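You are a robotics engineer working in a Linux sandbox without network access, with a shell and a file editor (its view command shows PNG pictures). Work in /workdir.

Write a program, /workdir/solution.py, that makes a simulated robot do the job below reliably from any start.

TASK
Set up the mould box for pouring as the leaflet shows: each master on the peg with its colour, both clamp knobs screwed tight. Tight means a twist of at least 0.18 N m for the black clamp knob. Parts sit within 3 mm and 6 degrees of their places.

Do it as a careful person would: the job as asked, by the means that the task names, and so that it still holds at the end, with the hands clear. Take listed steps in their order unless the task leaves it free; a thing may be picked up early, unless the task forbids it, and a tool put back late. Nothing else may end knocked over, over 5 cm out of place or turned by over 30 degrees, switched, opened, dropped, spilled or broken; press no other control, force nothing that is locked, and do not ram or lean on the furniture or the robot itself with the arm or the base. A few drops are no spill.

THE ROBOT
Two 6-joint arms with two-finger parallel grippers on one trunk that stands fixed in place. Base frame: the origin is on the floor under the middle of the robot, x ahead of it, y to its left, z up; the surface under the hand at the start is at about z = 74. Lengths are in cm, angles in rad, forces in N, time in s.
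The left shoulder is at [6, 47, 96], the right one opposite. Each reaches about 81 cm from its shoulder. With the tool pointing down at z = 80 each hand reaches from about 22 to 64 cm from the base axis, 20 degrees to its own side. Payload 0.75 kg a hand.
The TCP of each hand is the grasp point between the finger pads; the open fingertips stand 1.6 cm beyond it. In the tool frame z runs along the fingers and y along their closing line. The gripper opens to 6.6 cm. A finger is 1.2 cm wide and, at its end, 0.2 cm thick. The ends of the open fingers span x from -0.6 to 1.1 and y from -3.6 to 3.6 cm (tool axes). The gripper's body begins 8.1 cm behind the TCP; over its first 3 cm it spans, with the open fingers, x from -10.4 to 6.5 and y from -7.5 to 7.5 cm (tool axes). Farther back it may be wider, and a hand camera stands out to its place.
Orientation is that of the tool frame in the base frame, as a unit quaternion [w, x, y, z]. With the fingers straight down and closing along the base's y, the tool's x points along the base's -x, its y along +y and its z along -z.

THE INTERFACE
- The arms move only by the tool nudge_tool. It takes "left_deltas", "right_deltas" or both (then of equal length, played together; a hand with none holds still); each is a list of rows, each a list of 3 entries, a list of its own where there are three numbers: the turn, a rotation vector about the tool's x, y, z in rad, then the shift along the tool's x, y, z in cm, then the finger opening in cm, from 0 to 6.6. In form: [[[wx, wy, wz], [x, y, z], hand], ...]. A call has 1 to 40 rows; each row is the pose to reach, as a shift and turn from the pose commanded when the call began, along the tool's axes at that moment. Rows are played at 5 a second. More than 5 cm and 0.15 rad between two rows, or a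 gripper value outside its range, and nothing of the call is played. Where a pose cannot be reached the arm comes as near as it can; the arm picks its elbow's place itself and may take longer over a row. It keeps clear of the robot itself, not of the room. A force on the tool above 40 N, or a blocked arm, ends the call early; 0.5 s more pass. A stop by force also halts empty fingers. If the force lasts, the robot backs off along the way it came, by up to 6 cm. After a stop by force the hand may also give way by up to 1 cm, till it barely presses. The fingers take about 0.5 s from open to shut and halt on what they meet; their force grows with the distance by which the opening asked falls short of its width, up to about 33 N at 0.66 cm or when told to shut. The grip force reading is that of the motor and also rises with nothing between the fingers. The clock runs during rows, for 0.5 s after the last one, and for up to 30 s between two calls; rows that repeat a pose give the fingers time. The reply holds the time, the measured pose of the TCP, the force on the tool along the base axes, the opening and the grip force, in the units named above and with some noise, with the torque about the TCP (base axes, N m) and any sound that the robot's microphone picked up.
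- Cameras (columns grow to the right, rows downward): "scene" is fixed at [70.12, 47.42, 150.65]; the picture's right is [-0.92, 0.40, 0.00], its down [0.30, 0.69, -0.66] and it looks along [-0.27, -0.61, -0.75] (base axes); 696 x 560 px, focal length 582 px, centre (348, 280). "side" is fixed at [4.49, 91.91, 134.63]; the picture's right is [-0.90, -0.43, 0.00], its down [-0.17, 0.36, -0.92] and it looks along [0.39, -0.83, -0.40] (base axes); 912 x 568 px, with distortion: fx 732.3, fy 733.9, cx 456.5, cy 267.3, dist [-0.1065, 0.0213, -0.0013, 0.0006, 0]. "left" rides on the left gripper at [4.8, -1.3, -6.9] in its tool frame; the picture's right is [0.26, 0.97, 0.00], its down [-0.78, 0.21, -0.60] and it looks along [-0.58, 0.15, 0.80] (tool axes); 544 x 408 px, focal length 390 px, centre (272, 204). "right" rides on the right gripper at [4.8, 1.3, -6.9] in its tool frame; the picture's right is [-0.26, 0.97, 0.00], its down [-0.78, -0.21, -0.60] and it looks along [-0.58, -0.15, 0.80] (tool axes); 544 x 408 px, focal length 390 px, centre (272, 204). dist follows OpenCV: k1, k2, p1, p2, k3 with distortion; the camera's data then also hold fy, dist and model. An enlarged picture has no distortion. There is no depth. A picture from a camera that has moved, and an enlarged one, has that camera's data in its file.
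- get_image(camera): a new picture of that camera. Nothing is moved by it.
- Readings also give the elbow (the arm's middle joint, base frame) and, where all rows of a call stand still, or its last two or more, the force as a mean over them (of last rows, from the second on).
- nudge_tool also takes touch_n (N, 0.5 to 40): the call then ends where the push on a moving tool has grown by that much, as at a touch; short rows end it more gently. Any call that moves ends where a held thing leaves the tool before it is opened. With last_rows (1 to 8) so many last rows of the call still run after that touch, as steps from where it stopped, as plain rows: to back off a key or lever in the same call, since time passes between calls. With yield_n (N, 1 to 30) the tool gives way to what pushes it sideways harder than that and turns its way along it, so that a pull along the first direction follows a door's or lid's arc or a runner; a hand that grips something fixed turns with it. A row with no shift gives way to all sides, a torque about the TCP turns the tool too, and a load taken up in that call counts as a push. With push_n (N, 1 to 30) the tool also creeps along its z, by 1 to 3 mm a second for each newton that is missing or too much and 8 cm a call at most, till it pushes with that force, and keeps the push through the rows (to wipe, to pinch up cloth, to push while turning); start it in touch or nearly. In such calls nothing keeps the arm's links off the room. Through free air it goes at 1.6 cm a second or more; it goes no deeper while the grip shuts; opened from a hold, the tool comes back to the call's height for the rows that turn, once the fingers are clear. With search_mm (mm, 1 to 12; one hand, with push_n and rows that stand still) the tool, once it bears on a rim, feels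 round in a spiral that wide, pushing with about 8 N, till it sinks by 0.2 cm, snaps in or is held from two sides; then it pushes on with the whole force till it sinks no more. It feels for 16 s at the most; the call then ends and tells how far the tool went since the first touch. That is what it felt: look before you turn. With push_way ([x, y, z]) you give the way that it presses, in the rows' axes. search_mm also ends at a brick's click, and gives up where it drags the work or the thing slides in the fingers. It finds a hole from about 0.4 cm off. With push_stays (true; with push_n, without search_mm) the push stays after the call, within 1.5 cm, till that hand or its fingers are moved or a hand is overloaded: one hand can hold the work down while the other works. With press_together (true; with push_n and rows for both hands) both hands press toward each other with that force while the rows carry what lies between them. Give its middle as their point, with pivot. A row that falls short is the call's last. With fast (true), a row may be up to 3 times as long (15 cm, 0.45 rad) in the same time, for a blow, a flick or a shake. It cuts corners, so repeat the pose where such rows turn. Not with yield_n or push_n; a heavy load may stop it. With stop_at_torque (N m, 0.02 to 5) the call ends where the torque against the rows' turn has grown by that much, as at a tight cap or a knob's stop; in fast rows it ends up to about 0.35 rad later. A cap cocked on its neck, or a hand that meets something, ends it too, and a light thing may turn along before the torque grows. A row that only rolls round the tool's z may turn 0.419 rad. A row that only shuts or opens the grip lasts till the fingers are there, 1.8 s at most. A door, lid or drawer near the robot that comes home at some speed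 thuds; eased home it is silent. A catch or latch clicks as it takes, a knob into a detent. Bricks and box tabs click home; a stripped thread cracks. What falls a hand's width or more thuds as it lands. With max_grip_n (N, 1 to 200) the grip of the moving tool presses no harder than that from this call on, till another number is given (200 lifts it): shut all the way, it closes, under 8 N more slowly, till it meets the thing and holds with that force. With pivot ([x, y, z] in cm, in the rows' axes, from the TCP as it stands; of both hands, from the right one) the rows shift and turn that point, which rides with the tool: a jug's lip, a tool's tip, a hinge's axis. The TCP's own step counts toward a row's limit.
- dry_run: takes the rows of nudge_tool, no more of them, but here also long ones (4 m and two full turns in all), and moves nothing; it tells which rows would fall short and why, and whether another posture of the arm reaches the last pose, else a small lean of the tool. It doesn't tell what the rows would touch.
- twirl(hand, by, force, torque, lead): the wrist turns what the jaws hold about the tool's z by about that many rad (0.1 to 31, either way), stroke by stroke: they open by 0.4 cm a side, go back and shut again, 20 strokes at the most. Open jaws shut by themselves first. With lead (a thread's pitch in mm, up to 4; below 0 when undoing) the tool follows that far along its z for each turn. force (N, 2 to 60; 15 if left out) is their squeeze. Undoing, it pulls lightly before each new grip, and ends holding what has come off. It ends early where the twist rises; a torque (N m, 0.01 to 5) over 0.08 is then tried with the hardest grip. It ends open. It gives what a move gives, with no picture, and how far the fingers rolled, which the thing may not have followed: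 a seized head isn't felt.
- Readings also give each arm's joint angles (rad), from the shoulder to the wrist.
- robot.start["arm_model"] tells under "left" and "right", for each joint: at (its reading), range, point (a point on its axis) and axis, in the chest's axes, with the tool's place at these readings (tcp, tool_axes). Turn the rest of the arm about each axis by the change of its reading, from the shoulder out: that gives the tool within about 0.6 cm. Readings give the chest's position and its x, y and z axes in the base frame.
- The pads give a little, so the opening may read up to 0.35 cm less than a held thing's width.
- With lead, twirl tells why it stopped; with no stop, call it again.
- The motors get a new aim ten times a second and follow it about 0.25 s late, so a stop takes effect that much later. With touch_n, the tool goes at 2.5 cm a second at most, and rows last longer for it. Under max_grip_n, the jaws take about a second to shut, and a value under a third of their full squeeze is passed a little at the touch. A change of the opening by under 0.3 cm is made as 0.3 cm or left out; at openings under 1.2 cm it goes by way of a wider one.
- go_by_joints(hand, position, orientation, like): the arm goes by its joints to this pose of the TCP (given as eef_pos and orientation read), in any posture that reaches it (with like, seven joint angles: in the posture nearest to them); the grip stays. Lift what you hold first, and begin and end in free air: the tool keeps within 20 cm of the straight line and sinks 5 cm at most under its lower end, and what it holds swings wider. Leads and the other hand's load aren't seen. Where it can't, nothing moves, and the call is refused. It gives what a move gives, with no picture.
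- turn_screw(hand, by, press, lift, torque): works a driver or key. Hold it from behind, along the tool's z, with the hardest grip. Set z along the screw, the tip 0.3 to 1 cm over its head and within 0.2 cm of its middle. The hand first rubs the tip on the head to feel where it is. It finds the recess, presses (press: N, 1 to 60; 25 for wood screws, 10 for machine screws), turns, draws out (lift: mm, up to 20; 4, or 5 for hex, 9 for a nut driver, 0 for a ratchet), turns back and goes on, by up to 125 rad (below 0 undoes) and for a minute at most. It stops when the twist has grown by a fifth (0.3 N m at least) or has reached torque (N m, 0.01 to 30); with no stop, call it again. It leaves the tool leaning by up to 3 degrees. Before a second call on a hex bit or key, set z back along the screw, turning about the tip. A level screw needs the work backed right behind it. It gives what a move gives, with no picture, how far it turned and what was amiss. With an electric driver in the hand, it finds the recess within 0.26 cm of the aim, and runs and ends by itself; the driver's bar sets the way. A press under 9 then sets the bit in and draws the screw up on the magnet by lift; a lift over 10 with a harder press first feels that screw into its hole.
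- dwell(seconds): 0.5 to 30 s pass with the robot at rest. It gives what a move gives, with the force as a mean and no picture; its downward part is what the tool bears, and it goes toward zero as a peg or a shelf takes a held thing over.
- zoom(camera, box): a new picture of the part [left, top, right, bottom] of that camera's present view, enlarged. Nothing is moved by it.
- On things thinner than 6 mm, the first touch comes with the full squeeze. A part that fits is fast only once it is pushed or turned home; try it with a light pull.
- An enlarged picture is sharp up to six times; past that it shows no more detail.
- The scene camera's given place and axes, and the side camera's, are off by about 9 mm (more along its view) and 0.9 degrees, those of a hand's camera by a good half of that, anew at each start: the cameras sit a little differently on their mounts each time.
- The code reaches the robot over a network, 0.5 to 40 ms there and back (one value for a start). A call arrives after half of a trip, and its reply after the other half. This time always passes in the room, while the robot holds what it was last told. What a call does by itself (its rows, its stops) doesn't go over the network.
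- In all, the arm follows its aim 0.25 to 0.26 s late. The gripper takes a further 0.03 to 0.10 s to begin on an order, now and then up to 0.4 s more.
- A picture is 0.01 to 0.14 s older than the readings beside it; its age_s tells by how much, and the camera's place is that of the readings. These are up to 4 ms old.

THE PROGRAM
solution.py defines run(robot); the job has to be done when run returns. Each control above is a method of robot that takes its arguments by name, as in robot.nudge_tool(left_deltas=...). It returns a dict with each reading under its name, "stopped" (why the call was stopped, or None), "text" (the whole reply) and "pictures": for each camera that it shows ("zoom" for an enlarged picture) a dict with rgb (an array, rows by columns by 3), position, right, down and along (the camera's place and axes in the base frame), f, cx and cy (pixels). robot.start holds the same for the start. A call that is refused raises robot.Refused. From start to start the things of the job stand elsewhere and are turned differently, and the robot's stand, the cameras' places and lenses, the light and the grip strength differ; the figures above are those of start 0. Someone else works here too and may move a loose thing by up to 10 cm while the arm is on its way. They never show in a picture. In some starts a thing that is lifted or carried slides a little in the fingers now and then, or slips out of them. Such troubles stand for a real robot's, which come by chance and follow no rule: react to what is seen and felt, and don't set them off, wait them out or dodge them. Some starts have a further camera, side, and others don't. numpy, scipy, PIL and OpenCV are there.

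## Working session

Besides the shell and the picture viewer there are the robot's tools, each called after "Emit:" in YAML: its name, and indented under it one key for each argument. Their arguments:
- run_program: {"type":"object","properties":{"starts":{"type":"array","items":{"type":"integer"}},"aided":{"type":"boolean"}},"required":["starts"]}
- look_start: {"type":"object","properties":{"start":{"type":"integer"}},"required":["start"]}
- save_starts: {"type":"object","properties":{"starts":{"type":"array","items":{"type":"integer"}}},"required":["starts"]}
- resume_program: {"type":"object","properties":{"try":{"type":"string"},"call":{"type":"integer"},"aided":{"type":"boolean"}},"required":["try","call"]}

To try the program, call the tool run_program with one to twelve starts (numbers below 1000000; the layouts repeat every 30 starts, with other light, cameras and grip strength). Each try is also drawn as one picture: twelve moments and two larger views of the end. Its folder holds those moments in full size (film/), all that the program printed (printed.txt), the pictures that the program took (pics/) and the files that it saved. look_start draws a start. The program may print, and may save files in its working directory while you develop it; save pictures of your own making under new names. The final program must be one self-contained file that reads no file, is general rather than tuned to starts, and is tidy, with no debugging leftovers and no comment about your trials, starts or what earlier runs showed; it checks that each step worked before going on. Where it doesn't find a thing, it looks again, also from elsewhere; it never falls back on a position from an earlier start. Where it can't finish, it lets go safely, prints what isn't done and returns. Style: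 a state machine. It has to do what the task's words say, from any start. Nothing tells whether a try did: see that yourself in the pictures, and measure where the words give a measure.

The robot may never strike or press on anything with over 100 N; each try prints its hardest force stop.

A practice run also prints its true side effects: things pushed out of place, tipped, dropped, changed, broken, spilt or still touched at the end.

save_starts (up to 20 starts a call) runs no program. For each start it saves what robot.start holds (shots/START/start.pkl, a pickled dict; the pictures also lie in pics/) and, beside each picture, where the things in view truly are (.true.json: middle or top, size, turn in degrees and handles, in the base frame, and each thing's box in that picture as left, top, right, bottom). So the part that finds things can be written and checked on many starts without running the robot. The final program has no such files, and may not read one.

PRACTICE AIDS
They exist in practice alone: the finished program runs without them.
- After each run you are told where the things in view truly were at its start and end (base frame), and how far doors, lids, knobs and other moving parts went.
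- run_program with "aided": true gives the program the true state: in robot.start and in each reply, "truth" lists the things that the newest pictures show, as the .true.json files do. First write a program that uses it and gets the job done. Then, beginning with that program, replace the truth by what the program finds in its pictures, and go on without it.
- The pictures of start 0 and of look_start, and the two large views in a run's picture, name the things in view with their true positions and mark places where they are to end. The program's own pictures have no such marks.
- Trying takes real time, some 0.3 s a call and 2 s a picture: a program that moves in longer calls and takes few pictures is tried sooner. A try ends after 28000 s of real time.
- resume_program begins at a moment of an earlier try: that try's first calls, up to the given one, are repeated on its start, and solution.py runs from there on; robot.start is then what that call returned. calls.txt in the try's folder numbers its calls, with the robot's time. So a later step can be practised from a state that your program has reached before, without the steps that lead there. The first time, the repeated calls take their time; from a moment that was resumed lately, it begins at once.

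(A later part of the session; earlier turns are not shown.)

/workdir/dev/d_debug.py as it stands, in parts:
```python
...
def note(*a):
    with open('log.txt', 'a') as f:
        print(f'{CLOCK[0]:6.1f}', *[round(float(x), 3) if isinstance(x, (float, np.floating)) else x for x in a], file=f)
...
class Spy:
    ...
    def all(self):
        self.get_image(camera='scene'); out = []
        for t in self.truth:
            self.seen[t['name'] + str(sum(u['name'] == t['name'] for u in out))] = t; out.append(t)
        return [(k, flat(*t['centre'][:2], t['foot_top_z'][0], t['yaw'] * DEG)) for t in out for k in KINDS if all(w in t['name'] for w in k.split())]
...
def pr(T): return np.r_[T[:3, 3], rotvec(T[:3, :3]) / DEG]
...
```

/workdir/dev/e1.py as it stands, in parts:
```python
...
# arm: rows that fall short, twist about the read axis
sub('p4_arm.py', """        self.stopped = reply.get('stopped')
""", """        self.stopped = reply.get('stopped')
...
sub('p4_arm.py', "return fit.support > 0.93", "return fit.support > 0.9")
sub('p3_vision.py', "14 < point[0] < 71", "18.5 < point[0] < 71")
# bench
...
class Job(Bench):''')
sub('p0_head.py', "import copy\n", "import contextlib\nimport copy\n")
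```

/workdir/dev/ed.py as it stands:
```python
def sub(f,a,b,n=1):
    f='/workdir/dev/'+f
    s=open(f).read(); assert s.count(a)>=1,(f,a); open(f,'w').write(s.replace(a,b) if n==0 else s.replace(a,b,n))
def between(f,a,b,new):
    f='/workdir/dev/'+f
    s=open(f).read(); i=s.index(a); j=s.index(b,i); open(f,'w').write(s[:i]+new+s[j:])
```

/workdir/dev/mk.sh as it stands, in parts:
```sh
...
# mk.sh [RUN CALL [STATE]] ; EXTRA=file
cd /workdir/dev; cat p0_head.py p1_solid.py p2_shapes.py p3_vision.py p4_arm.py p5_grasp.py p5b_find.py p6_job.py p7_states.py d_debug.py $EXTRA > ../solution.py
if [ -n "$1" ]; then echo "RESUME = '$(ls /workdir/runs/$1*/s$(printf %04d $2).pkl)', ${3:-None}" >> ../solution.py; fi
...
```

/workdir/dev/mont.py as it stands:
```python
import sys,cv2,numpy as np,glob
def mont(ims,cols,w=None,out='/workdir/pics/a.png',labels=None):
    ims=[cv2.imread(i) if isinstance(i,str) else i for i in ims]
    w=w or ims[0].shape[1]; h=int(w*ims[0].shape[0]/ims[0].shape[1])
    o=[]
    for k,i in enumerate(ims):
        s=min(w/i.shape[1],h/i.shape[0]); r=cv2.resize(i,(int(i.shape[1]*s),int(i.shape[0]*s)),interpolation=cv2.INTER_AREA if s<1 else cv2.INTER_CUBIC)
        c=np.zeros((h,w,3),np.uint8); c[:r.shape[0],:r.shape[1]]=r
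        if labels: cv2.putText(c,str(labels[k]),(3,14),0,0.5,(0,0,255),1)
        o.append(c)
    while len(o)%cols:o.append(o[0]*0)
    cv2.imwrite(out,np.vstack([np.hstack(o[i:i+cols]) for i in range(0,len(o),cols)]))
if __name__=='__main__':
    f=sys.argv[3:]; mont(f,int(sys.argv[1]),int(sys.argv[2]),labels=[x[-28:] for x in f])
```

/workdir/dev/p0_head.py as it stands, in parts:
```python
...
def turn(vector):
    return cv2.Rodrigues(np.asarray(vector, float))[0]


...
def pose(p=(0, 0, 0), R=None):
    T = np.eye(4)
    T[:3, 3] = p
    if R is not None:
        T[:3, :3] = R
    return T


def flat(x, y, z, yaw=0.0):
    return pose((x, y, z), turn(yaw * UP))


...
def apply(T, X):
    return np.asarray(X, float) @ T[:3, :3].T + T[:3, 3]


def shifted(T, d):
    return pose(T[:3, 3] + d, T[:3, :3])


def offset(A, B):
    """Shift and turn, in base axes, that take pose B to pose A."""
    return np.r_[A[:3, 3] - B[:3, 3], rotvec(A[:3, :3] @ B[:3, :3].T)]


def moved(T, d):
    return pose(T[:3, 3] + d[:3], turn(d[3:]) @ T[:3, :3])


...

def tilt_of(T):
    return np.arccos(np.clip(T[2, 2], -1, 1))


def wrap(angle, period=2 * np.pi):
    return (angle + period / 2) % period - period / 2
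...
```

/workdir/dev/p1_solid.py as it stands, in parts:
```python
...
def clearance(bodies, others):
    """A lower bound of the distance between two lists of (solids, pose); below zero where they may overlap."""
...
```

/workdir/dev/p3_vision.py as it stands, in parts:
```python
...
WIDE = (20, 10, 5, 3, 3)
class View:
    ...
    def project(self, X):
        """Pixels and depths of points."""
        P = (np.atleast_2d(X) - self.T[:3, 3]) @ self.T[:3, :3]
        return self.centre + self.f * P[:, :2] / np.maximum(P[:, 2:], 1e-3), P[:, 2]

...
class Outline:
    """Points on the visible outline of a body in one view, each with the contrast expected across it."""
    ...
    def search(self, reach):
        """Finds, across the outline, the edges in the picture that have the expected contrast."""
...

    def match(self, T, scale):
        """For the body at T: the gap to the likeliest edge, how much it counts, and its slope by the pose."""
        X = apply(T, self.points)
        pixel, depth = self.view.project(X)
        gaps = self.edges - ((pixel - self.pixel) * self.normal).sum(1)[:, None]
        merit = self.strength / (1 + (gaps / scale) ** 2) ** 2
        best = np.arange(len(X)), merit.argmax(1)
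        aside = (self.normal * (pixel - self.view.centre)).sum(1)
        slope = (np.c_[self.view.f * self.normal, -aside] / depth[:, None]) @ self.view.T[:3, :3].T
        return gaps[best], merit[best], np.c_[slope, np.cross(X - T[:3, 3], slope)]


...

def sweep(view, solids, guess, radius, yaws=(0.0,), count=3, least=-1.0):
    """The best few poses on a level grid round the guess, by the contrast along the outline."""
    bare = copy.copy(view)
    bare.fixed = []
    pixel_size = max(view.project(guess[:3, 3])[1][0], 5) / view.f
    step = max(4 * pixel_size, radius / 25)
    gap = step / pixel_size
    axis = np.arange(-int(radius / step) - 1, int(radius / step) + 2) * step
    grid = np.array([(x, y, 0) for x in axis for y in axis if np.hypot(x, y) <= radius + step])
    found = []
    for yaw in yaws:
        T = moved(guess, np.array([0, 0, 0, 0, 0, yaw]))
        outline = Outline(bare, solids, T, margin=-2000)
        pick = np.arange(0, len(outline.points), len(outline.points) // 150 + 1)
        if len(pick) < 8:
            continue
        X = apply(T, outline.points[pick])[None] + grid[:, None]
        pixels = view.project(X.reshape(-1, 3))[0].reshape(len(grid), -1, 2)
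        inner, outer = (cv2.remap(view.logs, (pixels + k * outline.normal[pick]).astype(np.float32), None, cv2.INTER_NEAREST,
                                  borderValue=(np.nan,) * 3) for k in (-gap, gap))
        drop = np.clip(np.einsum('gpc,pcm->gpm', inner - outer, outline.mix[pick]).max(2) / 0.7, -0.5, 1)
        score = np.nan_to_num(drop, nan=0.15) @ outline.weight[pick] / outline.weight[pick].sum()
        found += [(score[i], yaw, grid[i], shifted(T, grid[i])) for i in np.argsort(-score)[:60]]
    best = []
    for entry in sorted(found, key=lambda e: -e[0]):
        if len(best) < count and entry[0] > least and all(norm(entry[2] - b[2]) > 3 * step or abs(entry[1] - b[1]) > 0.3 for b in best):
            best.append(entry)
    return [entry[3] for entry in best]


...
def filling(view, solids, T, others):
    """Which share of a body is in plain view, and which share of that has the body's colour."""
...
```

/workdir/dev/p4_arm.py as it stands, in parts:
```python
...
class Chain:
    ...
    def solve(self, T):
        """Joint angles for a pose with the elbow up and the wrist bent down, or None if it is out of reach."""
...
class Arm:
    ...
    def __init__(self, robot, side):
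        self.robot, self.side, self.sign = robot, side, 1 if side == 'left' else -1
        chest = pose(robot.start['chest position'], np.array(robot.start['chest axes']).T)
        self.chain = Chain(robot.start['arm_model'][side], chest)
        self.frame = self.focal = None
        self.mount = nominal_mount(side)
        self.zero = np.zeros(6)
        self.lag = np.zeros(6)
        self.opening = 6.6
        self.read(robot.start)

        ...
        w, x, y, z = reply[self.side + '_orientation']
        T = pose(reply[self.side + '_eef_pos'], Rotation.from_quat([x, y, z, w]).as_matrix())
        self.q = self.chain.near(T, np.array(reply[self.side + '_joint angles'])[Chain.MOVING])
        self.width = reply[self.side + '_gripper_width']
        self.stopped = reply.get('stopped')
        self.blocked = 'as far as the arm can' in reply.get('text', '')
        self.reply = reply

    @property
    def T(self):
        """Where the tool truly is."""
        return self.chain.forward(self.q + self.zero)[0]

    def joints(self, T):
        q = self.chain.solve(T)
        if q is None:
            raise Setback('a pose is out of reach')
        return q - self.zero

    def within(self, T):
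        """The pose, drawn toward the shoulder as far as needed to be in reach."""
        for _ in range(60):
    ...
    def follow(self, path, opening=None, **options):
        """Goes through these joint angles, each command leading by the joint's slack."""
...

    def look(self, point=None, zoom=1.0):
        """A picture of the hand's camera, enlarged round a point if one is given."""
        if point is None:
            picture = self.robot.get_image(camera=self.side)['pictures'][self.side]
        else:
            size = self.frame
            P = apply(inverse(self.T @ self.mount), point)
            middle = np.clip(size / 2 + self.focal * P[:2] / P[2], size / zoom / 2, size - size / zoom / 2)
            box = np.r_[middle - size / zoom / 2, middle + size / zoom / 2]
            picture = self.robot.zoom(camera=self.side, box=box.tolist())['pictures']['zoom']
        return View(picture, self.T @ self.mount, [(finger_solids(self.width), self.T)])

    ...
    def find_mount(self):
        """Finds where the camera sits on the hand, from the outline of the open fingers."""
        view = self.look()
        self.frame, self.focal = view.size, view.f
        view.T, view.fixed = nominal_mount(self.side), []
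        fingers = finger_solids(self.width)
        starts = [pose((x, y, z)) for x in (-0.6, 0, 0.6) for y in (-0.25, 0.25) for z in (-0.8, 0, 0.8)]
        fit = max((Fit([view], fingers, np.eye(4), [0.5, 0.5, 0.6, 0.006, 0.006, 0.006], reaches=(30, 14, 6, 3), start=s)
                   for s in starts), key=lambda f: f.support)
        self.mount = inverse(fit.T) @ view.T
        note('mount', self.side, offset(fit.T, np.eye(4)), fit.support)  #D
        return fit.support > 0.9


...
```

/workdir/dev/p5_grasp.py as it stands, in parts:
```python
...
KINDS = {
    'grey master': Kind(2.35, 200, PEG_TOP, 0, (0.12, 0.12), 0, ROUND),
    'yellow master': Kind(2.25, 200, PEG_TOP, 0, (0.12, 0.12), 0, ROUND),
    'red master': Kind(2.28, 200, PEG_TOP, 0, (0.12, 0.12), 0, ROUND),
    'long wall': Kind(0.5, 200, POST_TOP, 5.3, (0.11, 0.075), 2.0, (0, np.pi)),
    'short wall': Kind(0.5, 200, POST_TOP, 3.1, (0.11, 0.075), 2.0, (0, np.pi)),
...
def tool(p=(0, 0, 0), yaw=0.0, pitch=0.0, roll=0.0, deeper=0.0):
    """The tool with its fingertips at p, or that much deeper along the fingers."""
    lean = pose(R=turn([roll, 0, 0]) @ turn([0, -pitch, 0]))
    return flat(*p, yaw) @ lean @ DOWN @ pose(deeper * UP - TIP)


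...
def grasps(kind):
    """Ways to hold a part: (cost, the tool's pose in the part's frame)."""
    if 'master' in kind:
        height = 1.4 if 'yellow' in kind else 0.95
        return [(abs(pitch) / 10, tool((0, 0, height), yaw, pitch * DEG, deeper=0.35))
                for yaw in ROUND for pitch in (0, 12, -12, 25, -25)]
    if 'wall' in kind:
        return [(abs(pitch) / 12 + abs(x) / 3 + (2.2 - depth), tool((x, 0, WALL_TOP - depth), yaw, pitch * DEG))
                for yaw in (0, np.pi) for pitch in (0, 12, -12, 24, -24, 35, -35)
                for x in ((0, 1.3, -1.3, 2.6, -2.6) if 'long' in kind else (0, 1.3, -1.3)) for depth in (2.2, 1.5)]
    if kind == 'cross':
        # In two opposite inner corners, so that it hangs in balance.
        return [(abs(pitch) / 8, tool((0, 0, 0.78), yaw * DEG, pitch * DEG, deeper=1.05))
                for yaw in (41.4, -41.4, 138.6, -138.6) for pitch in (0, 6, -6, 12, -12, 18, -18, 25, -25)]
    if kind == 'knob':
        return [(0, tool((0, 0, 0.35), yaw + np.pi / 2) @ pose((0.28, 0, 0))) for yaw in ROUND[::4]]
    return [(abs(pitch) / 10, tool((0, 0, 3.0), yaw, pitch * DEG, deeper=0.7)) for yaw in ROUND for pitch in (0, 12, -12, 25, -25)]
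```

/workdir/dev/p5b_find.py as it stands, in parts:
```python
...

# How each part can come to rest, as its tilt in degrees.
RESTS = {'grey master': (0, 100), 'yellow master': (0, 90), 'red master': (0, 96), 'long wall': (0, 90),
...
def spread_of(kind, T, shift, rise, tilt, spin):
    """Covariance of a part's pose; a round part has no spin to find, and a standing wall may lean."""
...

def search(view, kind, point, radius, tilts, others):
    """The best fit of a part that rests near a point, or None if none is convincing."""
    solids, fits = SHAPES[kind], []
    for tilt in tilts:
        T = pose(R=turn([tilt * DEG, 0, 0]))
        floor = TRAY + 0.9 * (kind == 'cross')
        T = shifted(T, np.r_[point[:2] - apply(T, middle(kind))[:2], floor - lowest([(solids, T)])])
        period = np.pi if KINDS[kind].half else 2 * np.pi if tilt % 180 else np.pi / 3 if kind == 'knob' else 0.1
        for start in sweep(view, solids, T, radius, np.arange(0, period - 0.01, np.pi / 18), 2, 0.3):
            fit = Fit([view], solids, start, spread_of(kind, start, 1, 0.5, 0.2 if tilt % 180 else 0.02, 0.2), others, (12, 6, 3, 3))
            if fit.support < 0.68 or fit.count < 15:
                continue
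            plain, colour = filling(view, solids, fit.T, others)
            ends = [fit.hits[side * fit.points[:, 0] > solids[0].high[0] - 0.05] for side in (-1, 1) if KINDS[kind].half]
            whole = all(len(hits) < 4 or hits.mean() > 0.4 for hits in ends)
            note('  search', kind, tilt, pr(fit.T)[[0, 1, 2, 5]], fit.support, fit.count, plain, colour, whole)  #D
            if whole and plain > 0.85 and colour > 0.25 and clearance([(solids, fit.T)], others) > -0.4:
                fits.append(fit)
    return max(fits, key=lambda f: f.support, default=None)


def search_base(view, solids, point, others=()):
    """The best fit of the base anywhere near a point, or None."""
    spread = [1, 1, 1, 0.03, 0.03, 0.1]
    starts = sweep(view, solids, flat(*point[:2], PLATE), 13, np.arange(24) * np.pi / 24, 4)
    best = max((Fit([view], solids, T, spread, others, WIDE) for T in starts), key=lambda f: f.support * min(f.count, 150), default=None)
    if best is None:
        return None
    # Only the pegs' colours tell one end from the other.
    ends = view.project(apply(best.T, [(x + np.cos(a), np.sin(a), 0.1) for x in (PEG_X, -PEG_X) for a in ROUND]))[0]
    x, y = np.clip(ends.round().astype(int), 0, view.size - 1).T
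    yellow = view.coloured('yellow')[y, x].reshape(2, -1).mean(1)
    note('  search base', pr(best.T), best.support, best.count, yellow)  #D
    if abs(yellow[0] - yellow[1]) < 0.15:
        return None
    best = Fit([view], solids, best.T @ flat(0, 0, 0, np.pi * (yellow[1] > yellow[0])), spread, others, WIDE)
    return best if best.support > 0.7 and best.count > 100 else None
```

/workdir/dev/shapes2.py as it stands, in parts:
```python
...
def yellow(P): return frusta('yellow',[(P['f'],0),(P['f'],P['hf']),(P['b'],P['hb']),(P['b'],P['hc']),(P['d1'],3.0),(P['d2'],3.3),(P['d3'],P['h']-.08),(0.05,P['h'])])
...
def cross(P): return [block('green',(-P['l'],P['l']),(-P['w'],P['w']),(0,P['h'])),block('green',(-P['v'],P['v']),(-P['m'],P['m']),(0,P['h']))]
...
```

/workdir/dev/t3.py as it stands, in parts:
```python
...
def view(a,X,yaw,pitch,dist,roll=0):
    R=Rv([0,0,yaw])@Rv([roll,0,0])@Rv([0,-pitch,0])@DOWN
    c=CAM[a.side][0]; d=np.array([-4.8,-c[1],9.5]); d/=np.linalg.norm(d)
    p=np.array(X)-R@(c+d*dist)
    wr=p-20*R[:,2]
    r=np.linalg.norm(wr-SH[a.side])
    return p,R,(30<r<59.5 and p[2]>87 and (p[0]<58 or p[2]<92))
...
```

```bash
cd /workdir; W=150 ./l 030_start46 0 175 '==\|learn\|search\|mount\|STOPPED' | grep -v ' base ' | head -50; python3 dev/mont.py 4 420 runs/030_start46/film/0[0-3]*.png
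```

```text
 9.7 drag right [-5.55 -3.68 4.2 0. 180. 0.] [([29.6 , -8.35, -41.95]), ([28.6 , -0.3 , -20.05])]
 19.2 post width 1.9 [-0.29 0.06 -0.86 -0.52 0.64 0.35]
 23.6 dragged [1.9 -0.98 -0.9 -0.69 -0.58 -3.36] [7.5, 1.8, -0.1]
 24.8 dragged [0.39 -0.42 -0.7 -1.29 -0.23 -1.25] [3.0, -4.1, -3.0]
 28.6 SETBACK stopped in row 10 (right hand): the held thing left the tool; the commanded pose is now the measured one
 38.4 drag left [-5.55 -3.68 4.2 0. 180. 0.] [([28.6 , -0.3 , -20.05])]
 53.6 post width 1.9 [-0.14 0.11 -1.02 0.68 0.31 -0.01]
 56.8 dragged [0.07 0.04 -1.14 0.66 -0.49 -2.97] [4.0, -10.6, -2.8]
 57.7 TEXT left hand out of reach, approached as far as the arm can: row 2 (row 2: the arm would meet the robot's body; short by 0.8 cm and 0.035 rad)
 62.5 drag left [-5.55 -3.68 4.2 0. 180. 0.] [([28.6 , -0.3 , -20.05])]
 69.3 post width 1.9 [-0.05 0.01 -0.25 0.42 0.42 -0.17]
 72.5 dragged [0.2 0.14 -0.29 0. -0.5 -3.] [2.6, -6.1, 0.0]
 78.2 drag left [-5.55 -3.68 4.2 0. 180. 0.] [([28.6 , -0.3 , -20.05])]
 85.2 post width 1.9 [-0.04 -0. 0.06 -0.26 0.15 -0.14]
 88.5 dragged [0.57 -0.06 0.04 -0.37 -0.73 -2.47] [3.7, -6.8, -3.7]
 94.5 drag left [-5.55 -3.68 4.2 0. 180. 0.] [([28.6 , -0.3 , -20.05])]
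 101.6 post width 1.9 [-0.03 -0.02 0.07 -0.31 0.04 -0.17]
 104.7 dragged [0.47 -0.17 0.09 -0.12 -0.29 -2.97] [4.3, -9.2, -1.3]
 110.7 drag left [-5.55 -3.68 4.2 0. 180. 0.] [([28.6 , -0.3 , -20.05])]
 117.7 post width 1.9 [0.06 -0.08 0.02 -0.15 0. 0.03]
 120.7 dragged [0.49 -0.16 0.02 -0.49 -0.72 -3.02] [5.3, -10.4, -1.7]
 126.5 drag left [-5.55 3.68 4.2 0. 180. 0.] [([28.6 , -0.3 , -20.05])]
 134.3 post width 1.9 [0.05 -0.13 0.23 -0.38 -0.21 -0.08]
 137.3 dragged [0.09 -0.46 -0.08 -0.56 -0.68 -1.97] [4.9, -8.8, -3.3]
 142.9 drag left [-5.55 3.68 4.2 0. 180. 0.] [([28.6 , -0.3 , -20.05])]
 149.0 post width 1.88 [-0.33 0.1 -0.3 0.16 0.32 -0.17]
 150.5 dragged [-0.19 -0.23 -0.29 0.05 -0.1 -4.07] [2.1, -8.2, -2.9]
```

View /workdir/pics/a.png

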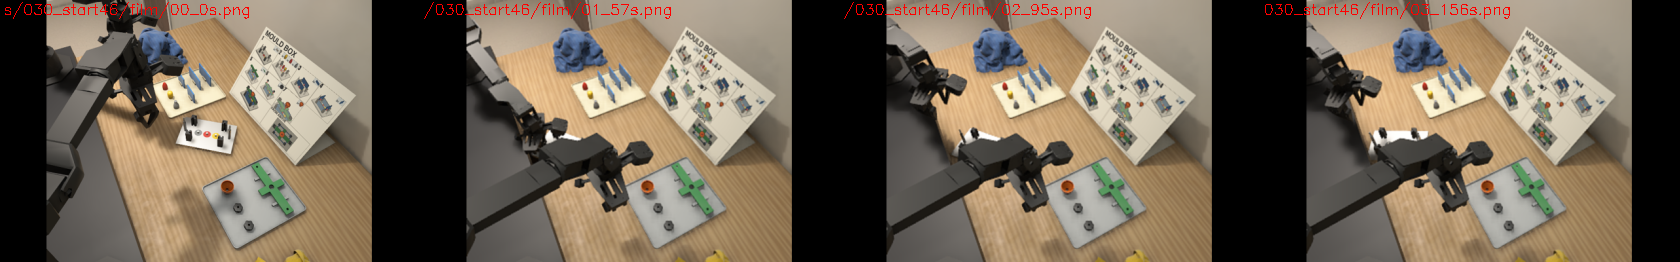

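```bash
cd /workdir; W=150 ./l 030_start46 28 175 | grep  ' base [01]\|zero' | head -24; W=150 ./l 030_start45 0 140 '==\|learn\|search\|mount\|STOPPED' | cut -c1-120 | head -40
```

```text
 50.2 base 0.954 521 [0.95 -0.14 0.01 0.28 -4. 2.45]
 62.5 base 0.991 467 [1.26 -3.74 0.04 -0.28 -0.55 -24.43]
 65.9 base 0.968 513 [-0.27 -0.09 0.04 -0.37 -0.04 -0.14]
 78.2 base 0.99 464 [0.64 -3.55 -0.06 0.07 -0.34 -25.18]
 81.8 base 0.975 491 [-0.02 0.04 0.03 -0.18 -0.06 -0.06]
 94.5 base 0.997 464 [0.15 -3.36 -0.06 0.03 -0.16 -26.94]
 98.2 base 0.98 515 [0.05 -0.03 -0.01 -0.08 0.07 0.]
 110.7 base 0.997 461 [0.24 -3.22 -0.06 -0.07 -0.18 -25.39]
 114.4 base 0.98 505 [0.01 -0.02 0.03 -0.17 0.06 -0.06]
 126.5 base 0.991 470 [0.13 -3.02 -0.04 -0.11 -0.09 -23.66]
 130.9 base 0.987 387 [0. 0.01 0.04 -0.07 -0.1 -0.03]
 142.9 base 0.977 452 [-0.18 -0.59 -0.06 -0.12 -0. -6.82]
 145.4 base 0.993 366 [-0.01 -0.05 0.01 0.02 0.08 -0.06]
 156.3 base 0.98 447 [0.13 -0.23 -0.05 -0.11 -0.05 -2.62]
 158.8 base 0.966 411 [-0.11 0.01 0.01 -0.06 0.24 -0.05]
 162.9 base 0.943 484 [0.06 0.08 0.07 -0.17 -0.1 -0.07]
 166.8 base 0.843 437 [0.17 -0.22 -0.02 -0.28 -0.37 0.12]
 9.6 drag right [-5.9 3.65 4.24 121.25 121.25 -12.17] [([29.6 , -3. , 119.54]), ([28.6 , -0.3 , 159.95])]
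 15.0 base 0.996 349 [0.65 0.3 0.54 4.62 1.21 0.3]
 18.4 post width 1.9 [0.14 0.17 -0.33 -0. 0.09 0.27]
 21.3 SETBACK stopped in row 9 (right hand): the held thing left the tool; the commanded pose is now the measured one
 30.9 drag right [-5.55 3.68 4.2 0. 180. 0.] [([29.6 , -4.42, 109.69]), ([28.6 , -0.3 , 159.95])]
 37.9 base 0.987 490 [0.17 0.11 0.02 0.46 -0.9 0.19]
 41.2 post width 1.9 [0.05 -0.16 -0.01 -0.24 0.01 0.03]
 45.8 SETBACK stopped in row 17 (right hand): the held thing left the tool; the commanded pose is now the measured one
 55.6 drag right [-5.9 4.03 4.2 127.28 -127.28 -0.] [([29.6 , -6.45, 65.68]), ([28.6 , -0.3 , -2.86])]
 64.7 base 0.995 286 [0.23 0.38 0.2 0.47 -0.72 0.1]
 68.1 post width 1.9 [-0.06 -0.09 -0.33 0.01 0.06 0.17]
 70.5 dragged [1.27 -0.57 -0.39 -0.19 -0.67 -1.8] [5.8, 3.7, -5.5]
 71.4 dragged [0.22 -0.23 -0.37 -0.46 -0.42 -0.72] [4.6, 3.7, -7.8]
 77.1 SETBACK stopped in row 19 (right hand): the held thing left the tool; the commanded pose is now the measured one
 87.3 drag left [-5.55 3.68 4.2 0. 180. 0.] [([28.6 , -0.3 , -2.86])]
 98.8 base 0.98 464 [1.39 2.54 -0.58 3.65 1.32 0.28]
 103.6 post width 1.9 [0.13 0.27 -1.15 1.02 -0.04 -0.71]
 107.8 dragged [0.75 0.7 -1.56 1.14 0.24 2.13] [4.4, -7.6, -4.2]
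 108.8 dragged [0.28 0.67 -1.4 1.85 0.66 0.87] [0.8, 2.5, -4.4]
 109.7 dragged [-0.09 0.18 -1.05 1.72 0.57 0.53] [-0.4, 4.3, -3.3]
 115.8 base 0.95 437 [0.11 1.75 -0.14 1.01 -0.13 13.83]
 115.8 drag left [-5.55 -3.68 4.2 0. 180. 0.] [([28.6 , -0.3 , -2.86])]
 121.3 base 0.938 506 [-0.14 -0.18 0.08 0.71 0.2 -0.07]
 124.9 post width 1.9 [-0.02 -0.06 -0.28 -0.04 -0.01 -0.07]
 126.6 dragged [0.74 0.54 -0.27 0.74 0.29 4.16] [1.7, -3.6, 0.1]
 127.8 dragged [0.43 0.33 -0.22 0.52 -0.11 0.94] [-0.8, 8.3, -4.9]
 134.1 base 0.947 436 [-0.39 0.81 -0.07 0.56 -0.16 6.23]
 136.6 base 0.969 478 [-0.03 -0.05 0.01 0.32 0.17 0.06]
```

```bash
cd /workdir/dev; mkdir -p old/c7; cp p*.py d_debug.py old/c7/; python3 - <<'E'
from ed import *
# ---- vision
between('p3_vision.py','    def match(self, T, scale):','def sweep(','''    def follow(self, T):
        """For the body at T: how far each point has moved outward, and the slope of that by the pose."""
        X = apply(T, self.points)
        pixel, depth = self.view.project(X)
        aside = (self.normal * (pixel - self.view.centre)).sum(1)
        slope = (np.c_[self.view.f * self.normal, -aside] / depth[:, None]) @ self.view.T[:3, :3].T
        return ((pixel - self.pixel) * self.normal).sum(1), np.c_[slope, np.cross(X - T[:3, 3], slope)]

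    def match(self, T, scale):
        """For the body at T: the gap to the likeliest edge, how much it counts, and its slope by the pose."""
        shift, slope = self.follow(T)
        gaps = self.edges - shift[:, None]
        merit = self.strength / (1 + (gaps / scale) ** 2) ** 2
        best = np.arange(len(gaps)), merit.argmax(1)
        return gaps[best], merit[best], slope


class Fit:
    """Pose of a body that best explains its outline in a view, given a guess and that guess's spread."""

    def __init__(self, view, solids, guess, spread, others=(), reaches=WIDE, start=None):
        prior = np.diag(1 / np.square(spread)) if np.ndim(spread) == 1 else np.linalg.inv(spread)
        self.view, self.T = view, guess if start is None else start
        self.information, self.support, self.count = prior, 0.0, 0
        for reach in reaches:
            outline = Outline(view, solids, self.T, others)
            if not len(outline.points):
                return
            outline.search(reach)
            for scale in np.geomspace(reach * 0.8, max(reach / 4, 1.2), 7):
                gap, merit, slope = outline.match(self.T, scale)
                weighted = slope.T * merit * outline.weight / scale ** 2
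                self.information = weighted @ slope + prior
                self.T = moved(self.T, np.linalg.solve(self.information, weighted @ gap - prior @ offset(self.T, guess)))
        self.points, self.hits = outline.points, (np.abs(gap) < 1.5) & (merit > 0.08)
        self.count, self.support = len(gap), float(self.hits @ outline.weight / outline.weight.sum())


def best_of(fits):
    return max(fits, key=lambda fit: fit.support, default=None)


def discount(view, T, information):
    """The factor by which a view's information on a pose shrinks because the view may be a little off as a whole."""
    ray = T[:3, 3] - view.T[:3, 3]
    noise = np.diag(np.square([0.03, 0.03, 0.03, 0.005, 0.005, 0.005]))
    noise[:3, :3] += 0.015 ** 2 * np.outer(ray, ray)
    return np.linalg.inv(np.eye(6) + information @ noise)


def fuse(fits, guess, spread):
    """The pose that agrees best with fits in several views, all made from this guess and spread."""
    prior = np.linalg.inv(spread)
    information, pull = prior.copy(), np.zeros(6)
    for fit in fits:
        factor = discount(fit.view, fit.T, fit.information - prior)
        information += factor @ (fit.information - prior)
        pull += factor @ fit.information @ offset(fit.T, guess)
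    return moved(guess, np.linalg.solve(information, pull))


def promise(view, solids, T, others):
    """The information on a body's pose that a view can be expected to give."""
    slope = Outline(view, solids, T, others).follow(T)[1] / 4
    return discount(view, T, slope.T @ slope) @ slope.T @ slope


''')
sub('p4_arm.py','''fit = max((Fit([view], fingers, np.eye(4), [0.5, 0.5, 0.6, 0.006, 0.006, 0.006], reaches=(30, 14, 6, 3), start=s)
                   for s in starts), key=lambda f: f.support)''','''fit = best_of(Fit(view, fingers, np.eye(4), [0.5, 0.5, 0.6, 0.006, 0.006, 0.006], (), (30, 14, 6, 3), T) for T in starts)''')
sub('p4_arm.py','''        self.lag = np.zeros(6)
        self.opening = 6.6''','''        self.lag = np.zeros(6)
        self.skew = np.zeros(3)
        self.opening = 6.6''')
sub('p4_arm.py','''    def look(self, point''','''    @property
    def bearing(self):
        """The upward force on the tool."""
        return self.reply[self.side + '_force'][2]

    def look(self, point''')
between('p5b_find.py','# How each part can come','SPOTS','''LOOK_ALIKE = {'grey master': 'knob', 'knob': 'grey master'}
''')
between('p5b_find.py','def search(view','def search_base','''def search(view, kind, point, radius, others):
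    """The best fit of a part that stands near a point, or None if none is convincing."""
    solids, fits = SHAPES[kind], []
    guess = flat(*point[:2], TRAY + 0.9 * (kind == 'cross'))
    period = np.pi if KINDS[kind].half else np.pi / 3 if kind == 'knob' else 0.1
    for start in sweep(view, solids, guess, radius, np.arange(0, period - 0.01, np.pi / 18), 2, 0.3):
        fit = Fit(view, solids, start, spread_of(kind, start, 1, 0.5, 0.02, 0.2), others, (12, 6, 3, 3))
        if fit.support < 0.68 or fit.count < 15:
            continue
        plain, colour = filling(view, solids, fit.T, others)
        ends = [fit.hits[side * fit.points[:, 0] > solids[0].high[0] - 0.05] for side in (-1, 1) if KINDS[kind].half]
        whole = all(len(hits) < 4 or hits.mean() > 0.4 for hits in ends)
        note('  search', kind, pr(fit.T)[[0, 1, 2, 5]], fit.support, fit.count, plain, colour, whole)  #D
        if whole and plain > 0.85 and colour > 0.25 and clearance([(solids, fit.T)], others) > -0.4:
            fits.append(fit)
    return best_of(fits)


''')
sub('p5b_find.py','Fit([view], solids, T, spread, others, WIDE)','Fit(view, solids, T, spread, others)')
sub('p5b_find.py','Fit([view], solids, best.T @ flat(0, 0, 0, np.pi * (yellow[1] > yellow[0])), spread, others, WIDE)','Fit(view, solids, best.T @ flat(0, 0, 0, np.pi * (yellow[1] > yellow[0])), spread, others)')
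sub('p5_grasp.py','tool((0, 0, 0.35), yaw + np.pi / 2) @ pose((0.28, 0, 0))','tool((0, 0, 0.35), yaw + np.pi / 2)')
sub('p5_grasp.py','abs(pitch) / 12 + abs(x) / 3 +',"abs(pitch) / 12 + abs(x) / (2.5 if 'long' in kind else 1) +")
sub('p0_head.py','''def tilt_of(T):
    return np.arccos(np.clip(T[2, 2], -1, 1))


''','''def pivoted(T, point, vector):
    """The pose, turned by a rotation vector about a point."""
    return pose(point, turn(vector)) @ shifted(T, -np.asarray(point))


''')
E
grep -n "Fit(\[" p*.py | cut -c1-60
```

```text
p6_job.py:136:        fit = Fit([view], solids, self.base, [
p6_job.py:139:            fit = max([fit] + [Fit([view], sol
p6_job.py:155:        fits = [Fit([view], solids, thing.T, s
p6_job.py:157:            fits += [Fit([view], solids, T, sp
p6_job.py:186:        base = Fit([near], self.assembly(), se
```

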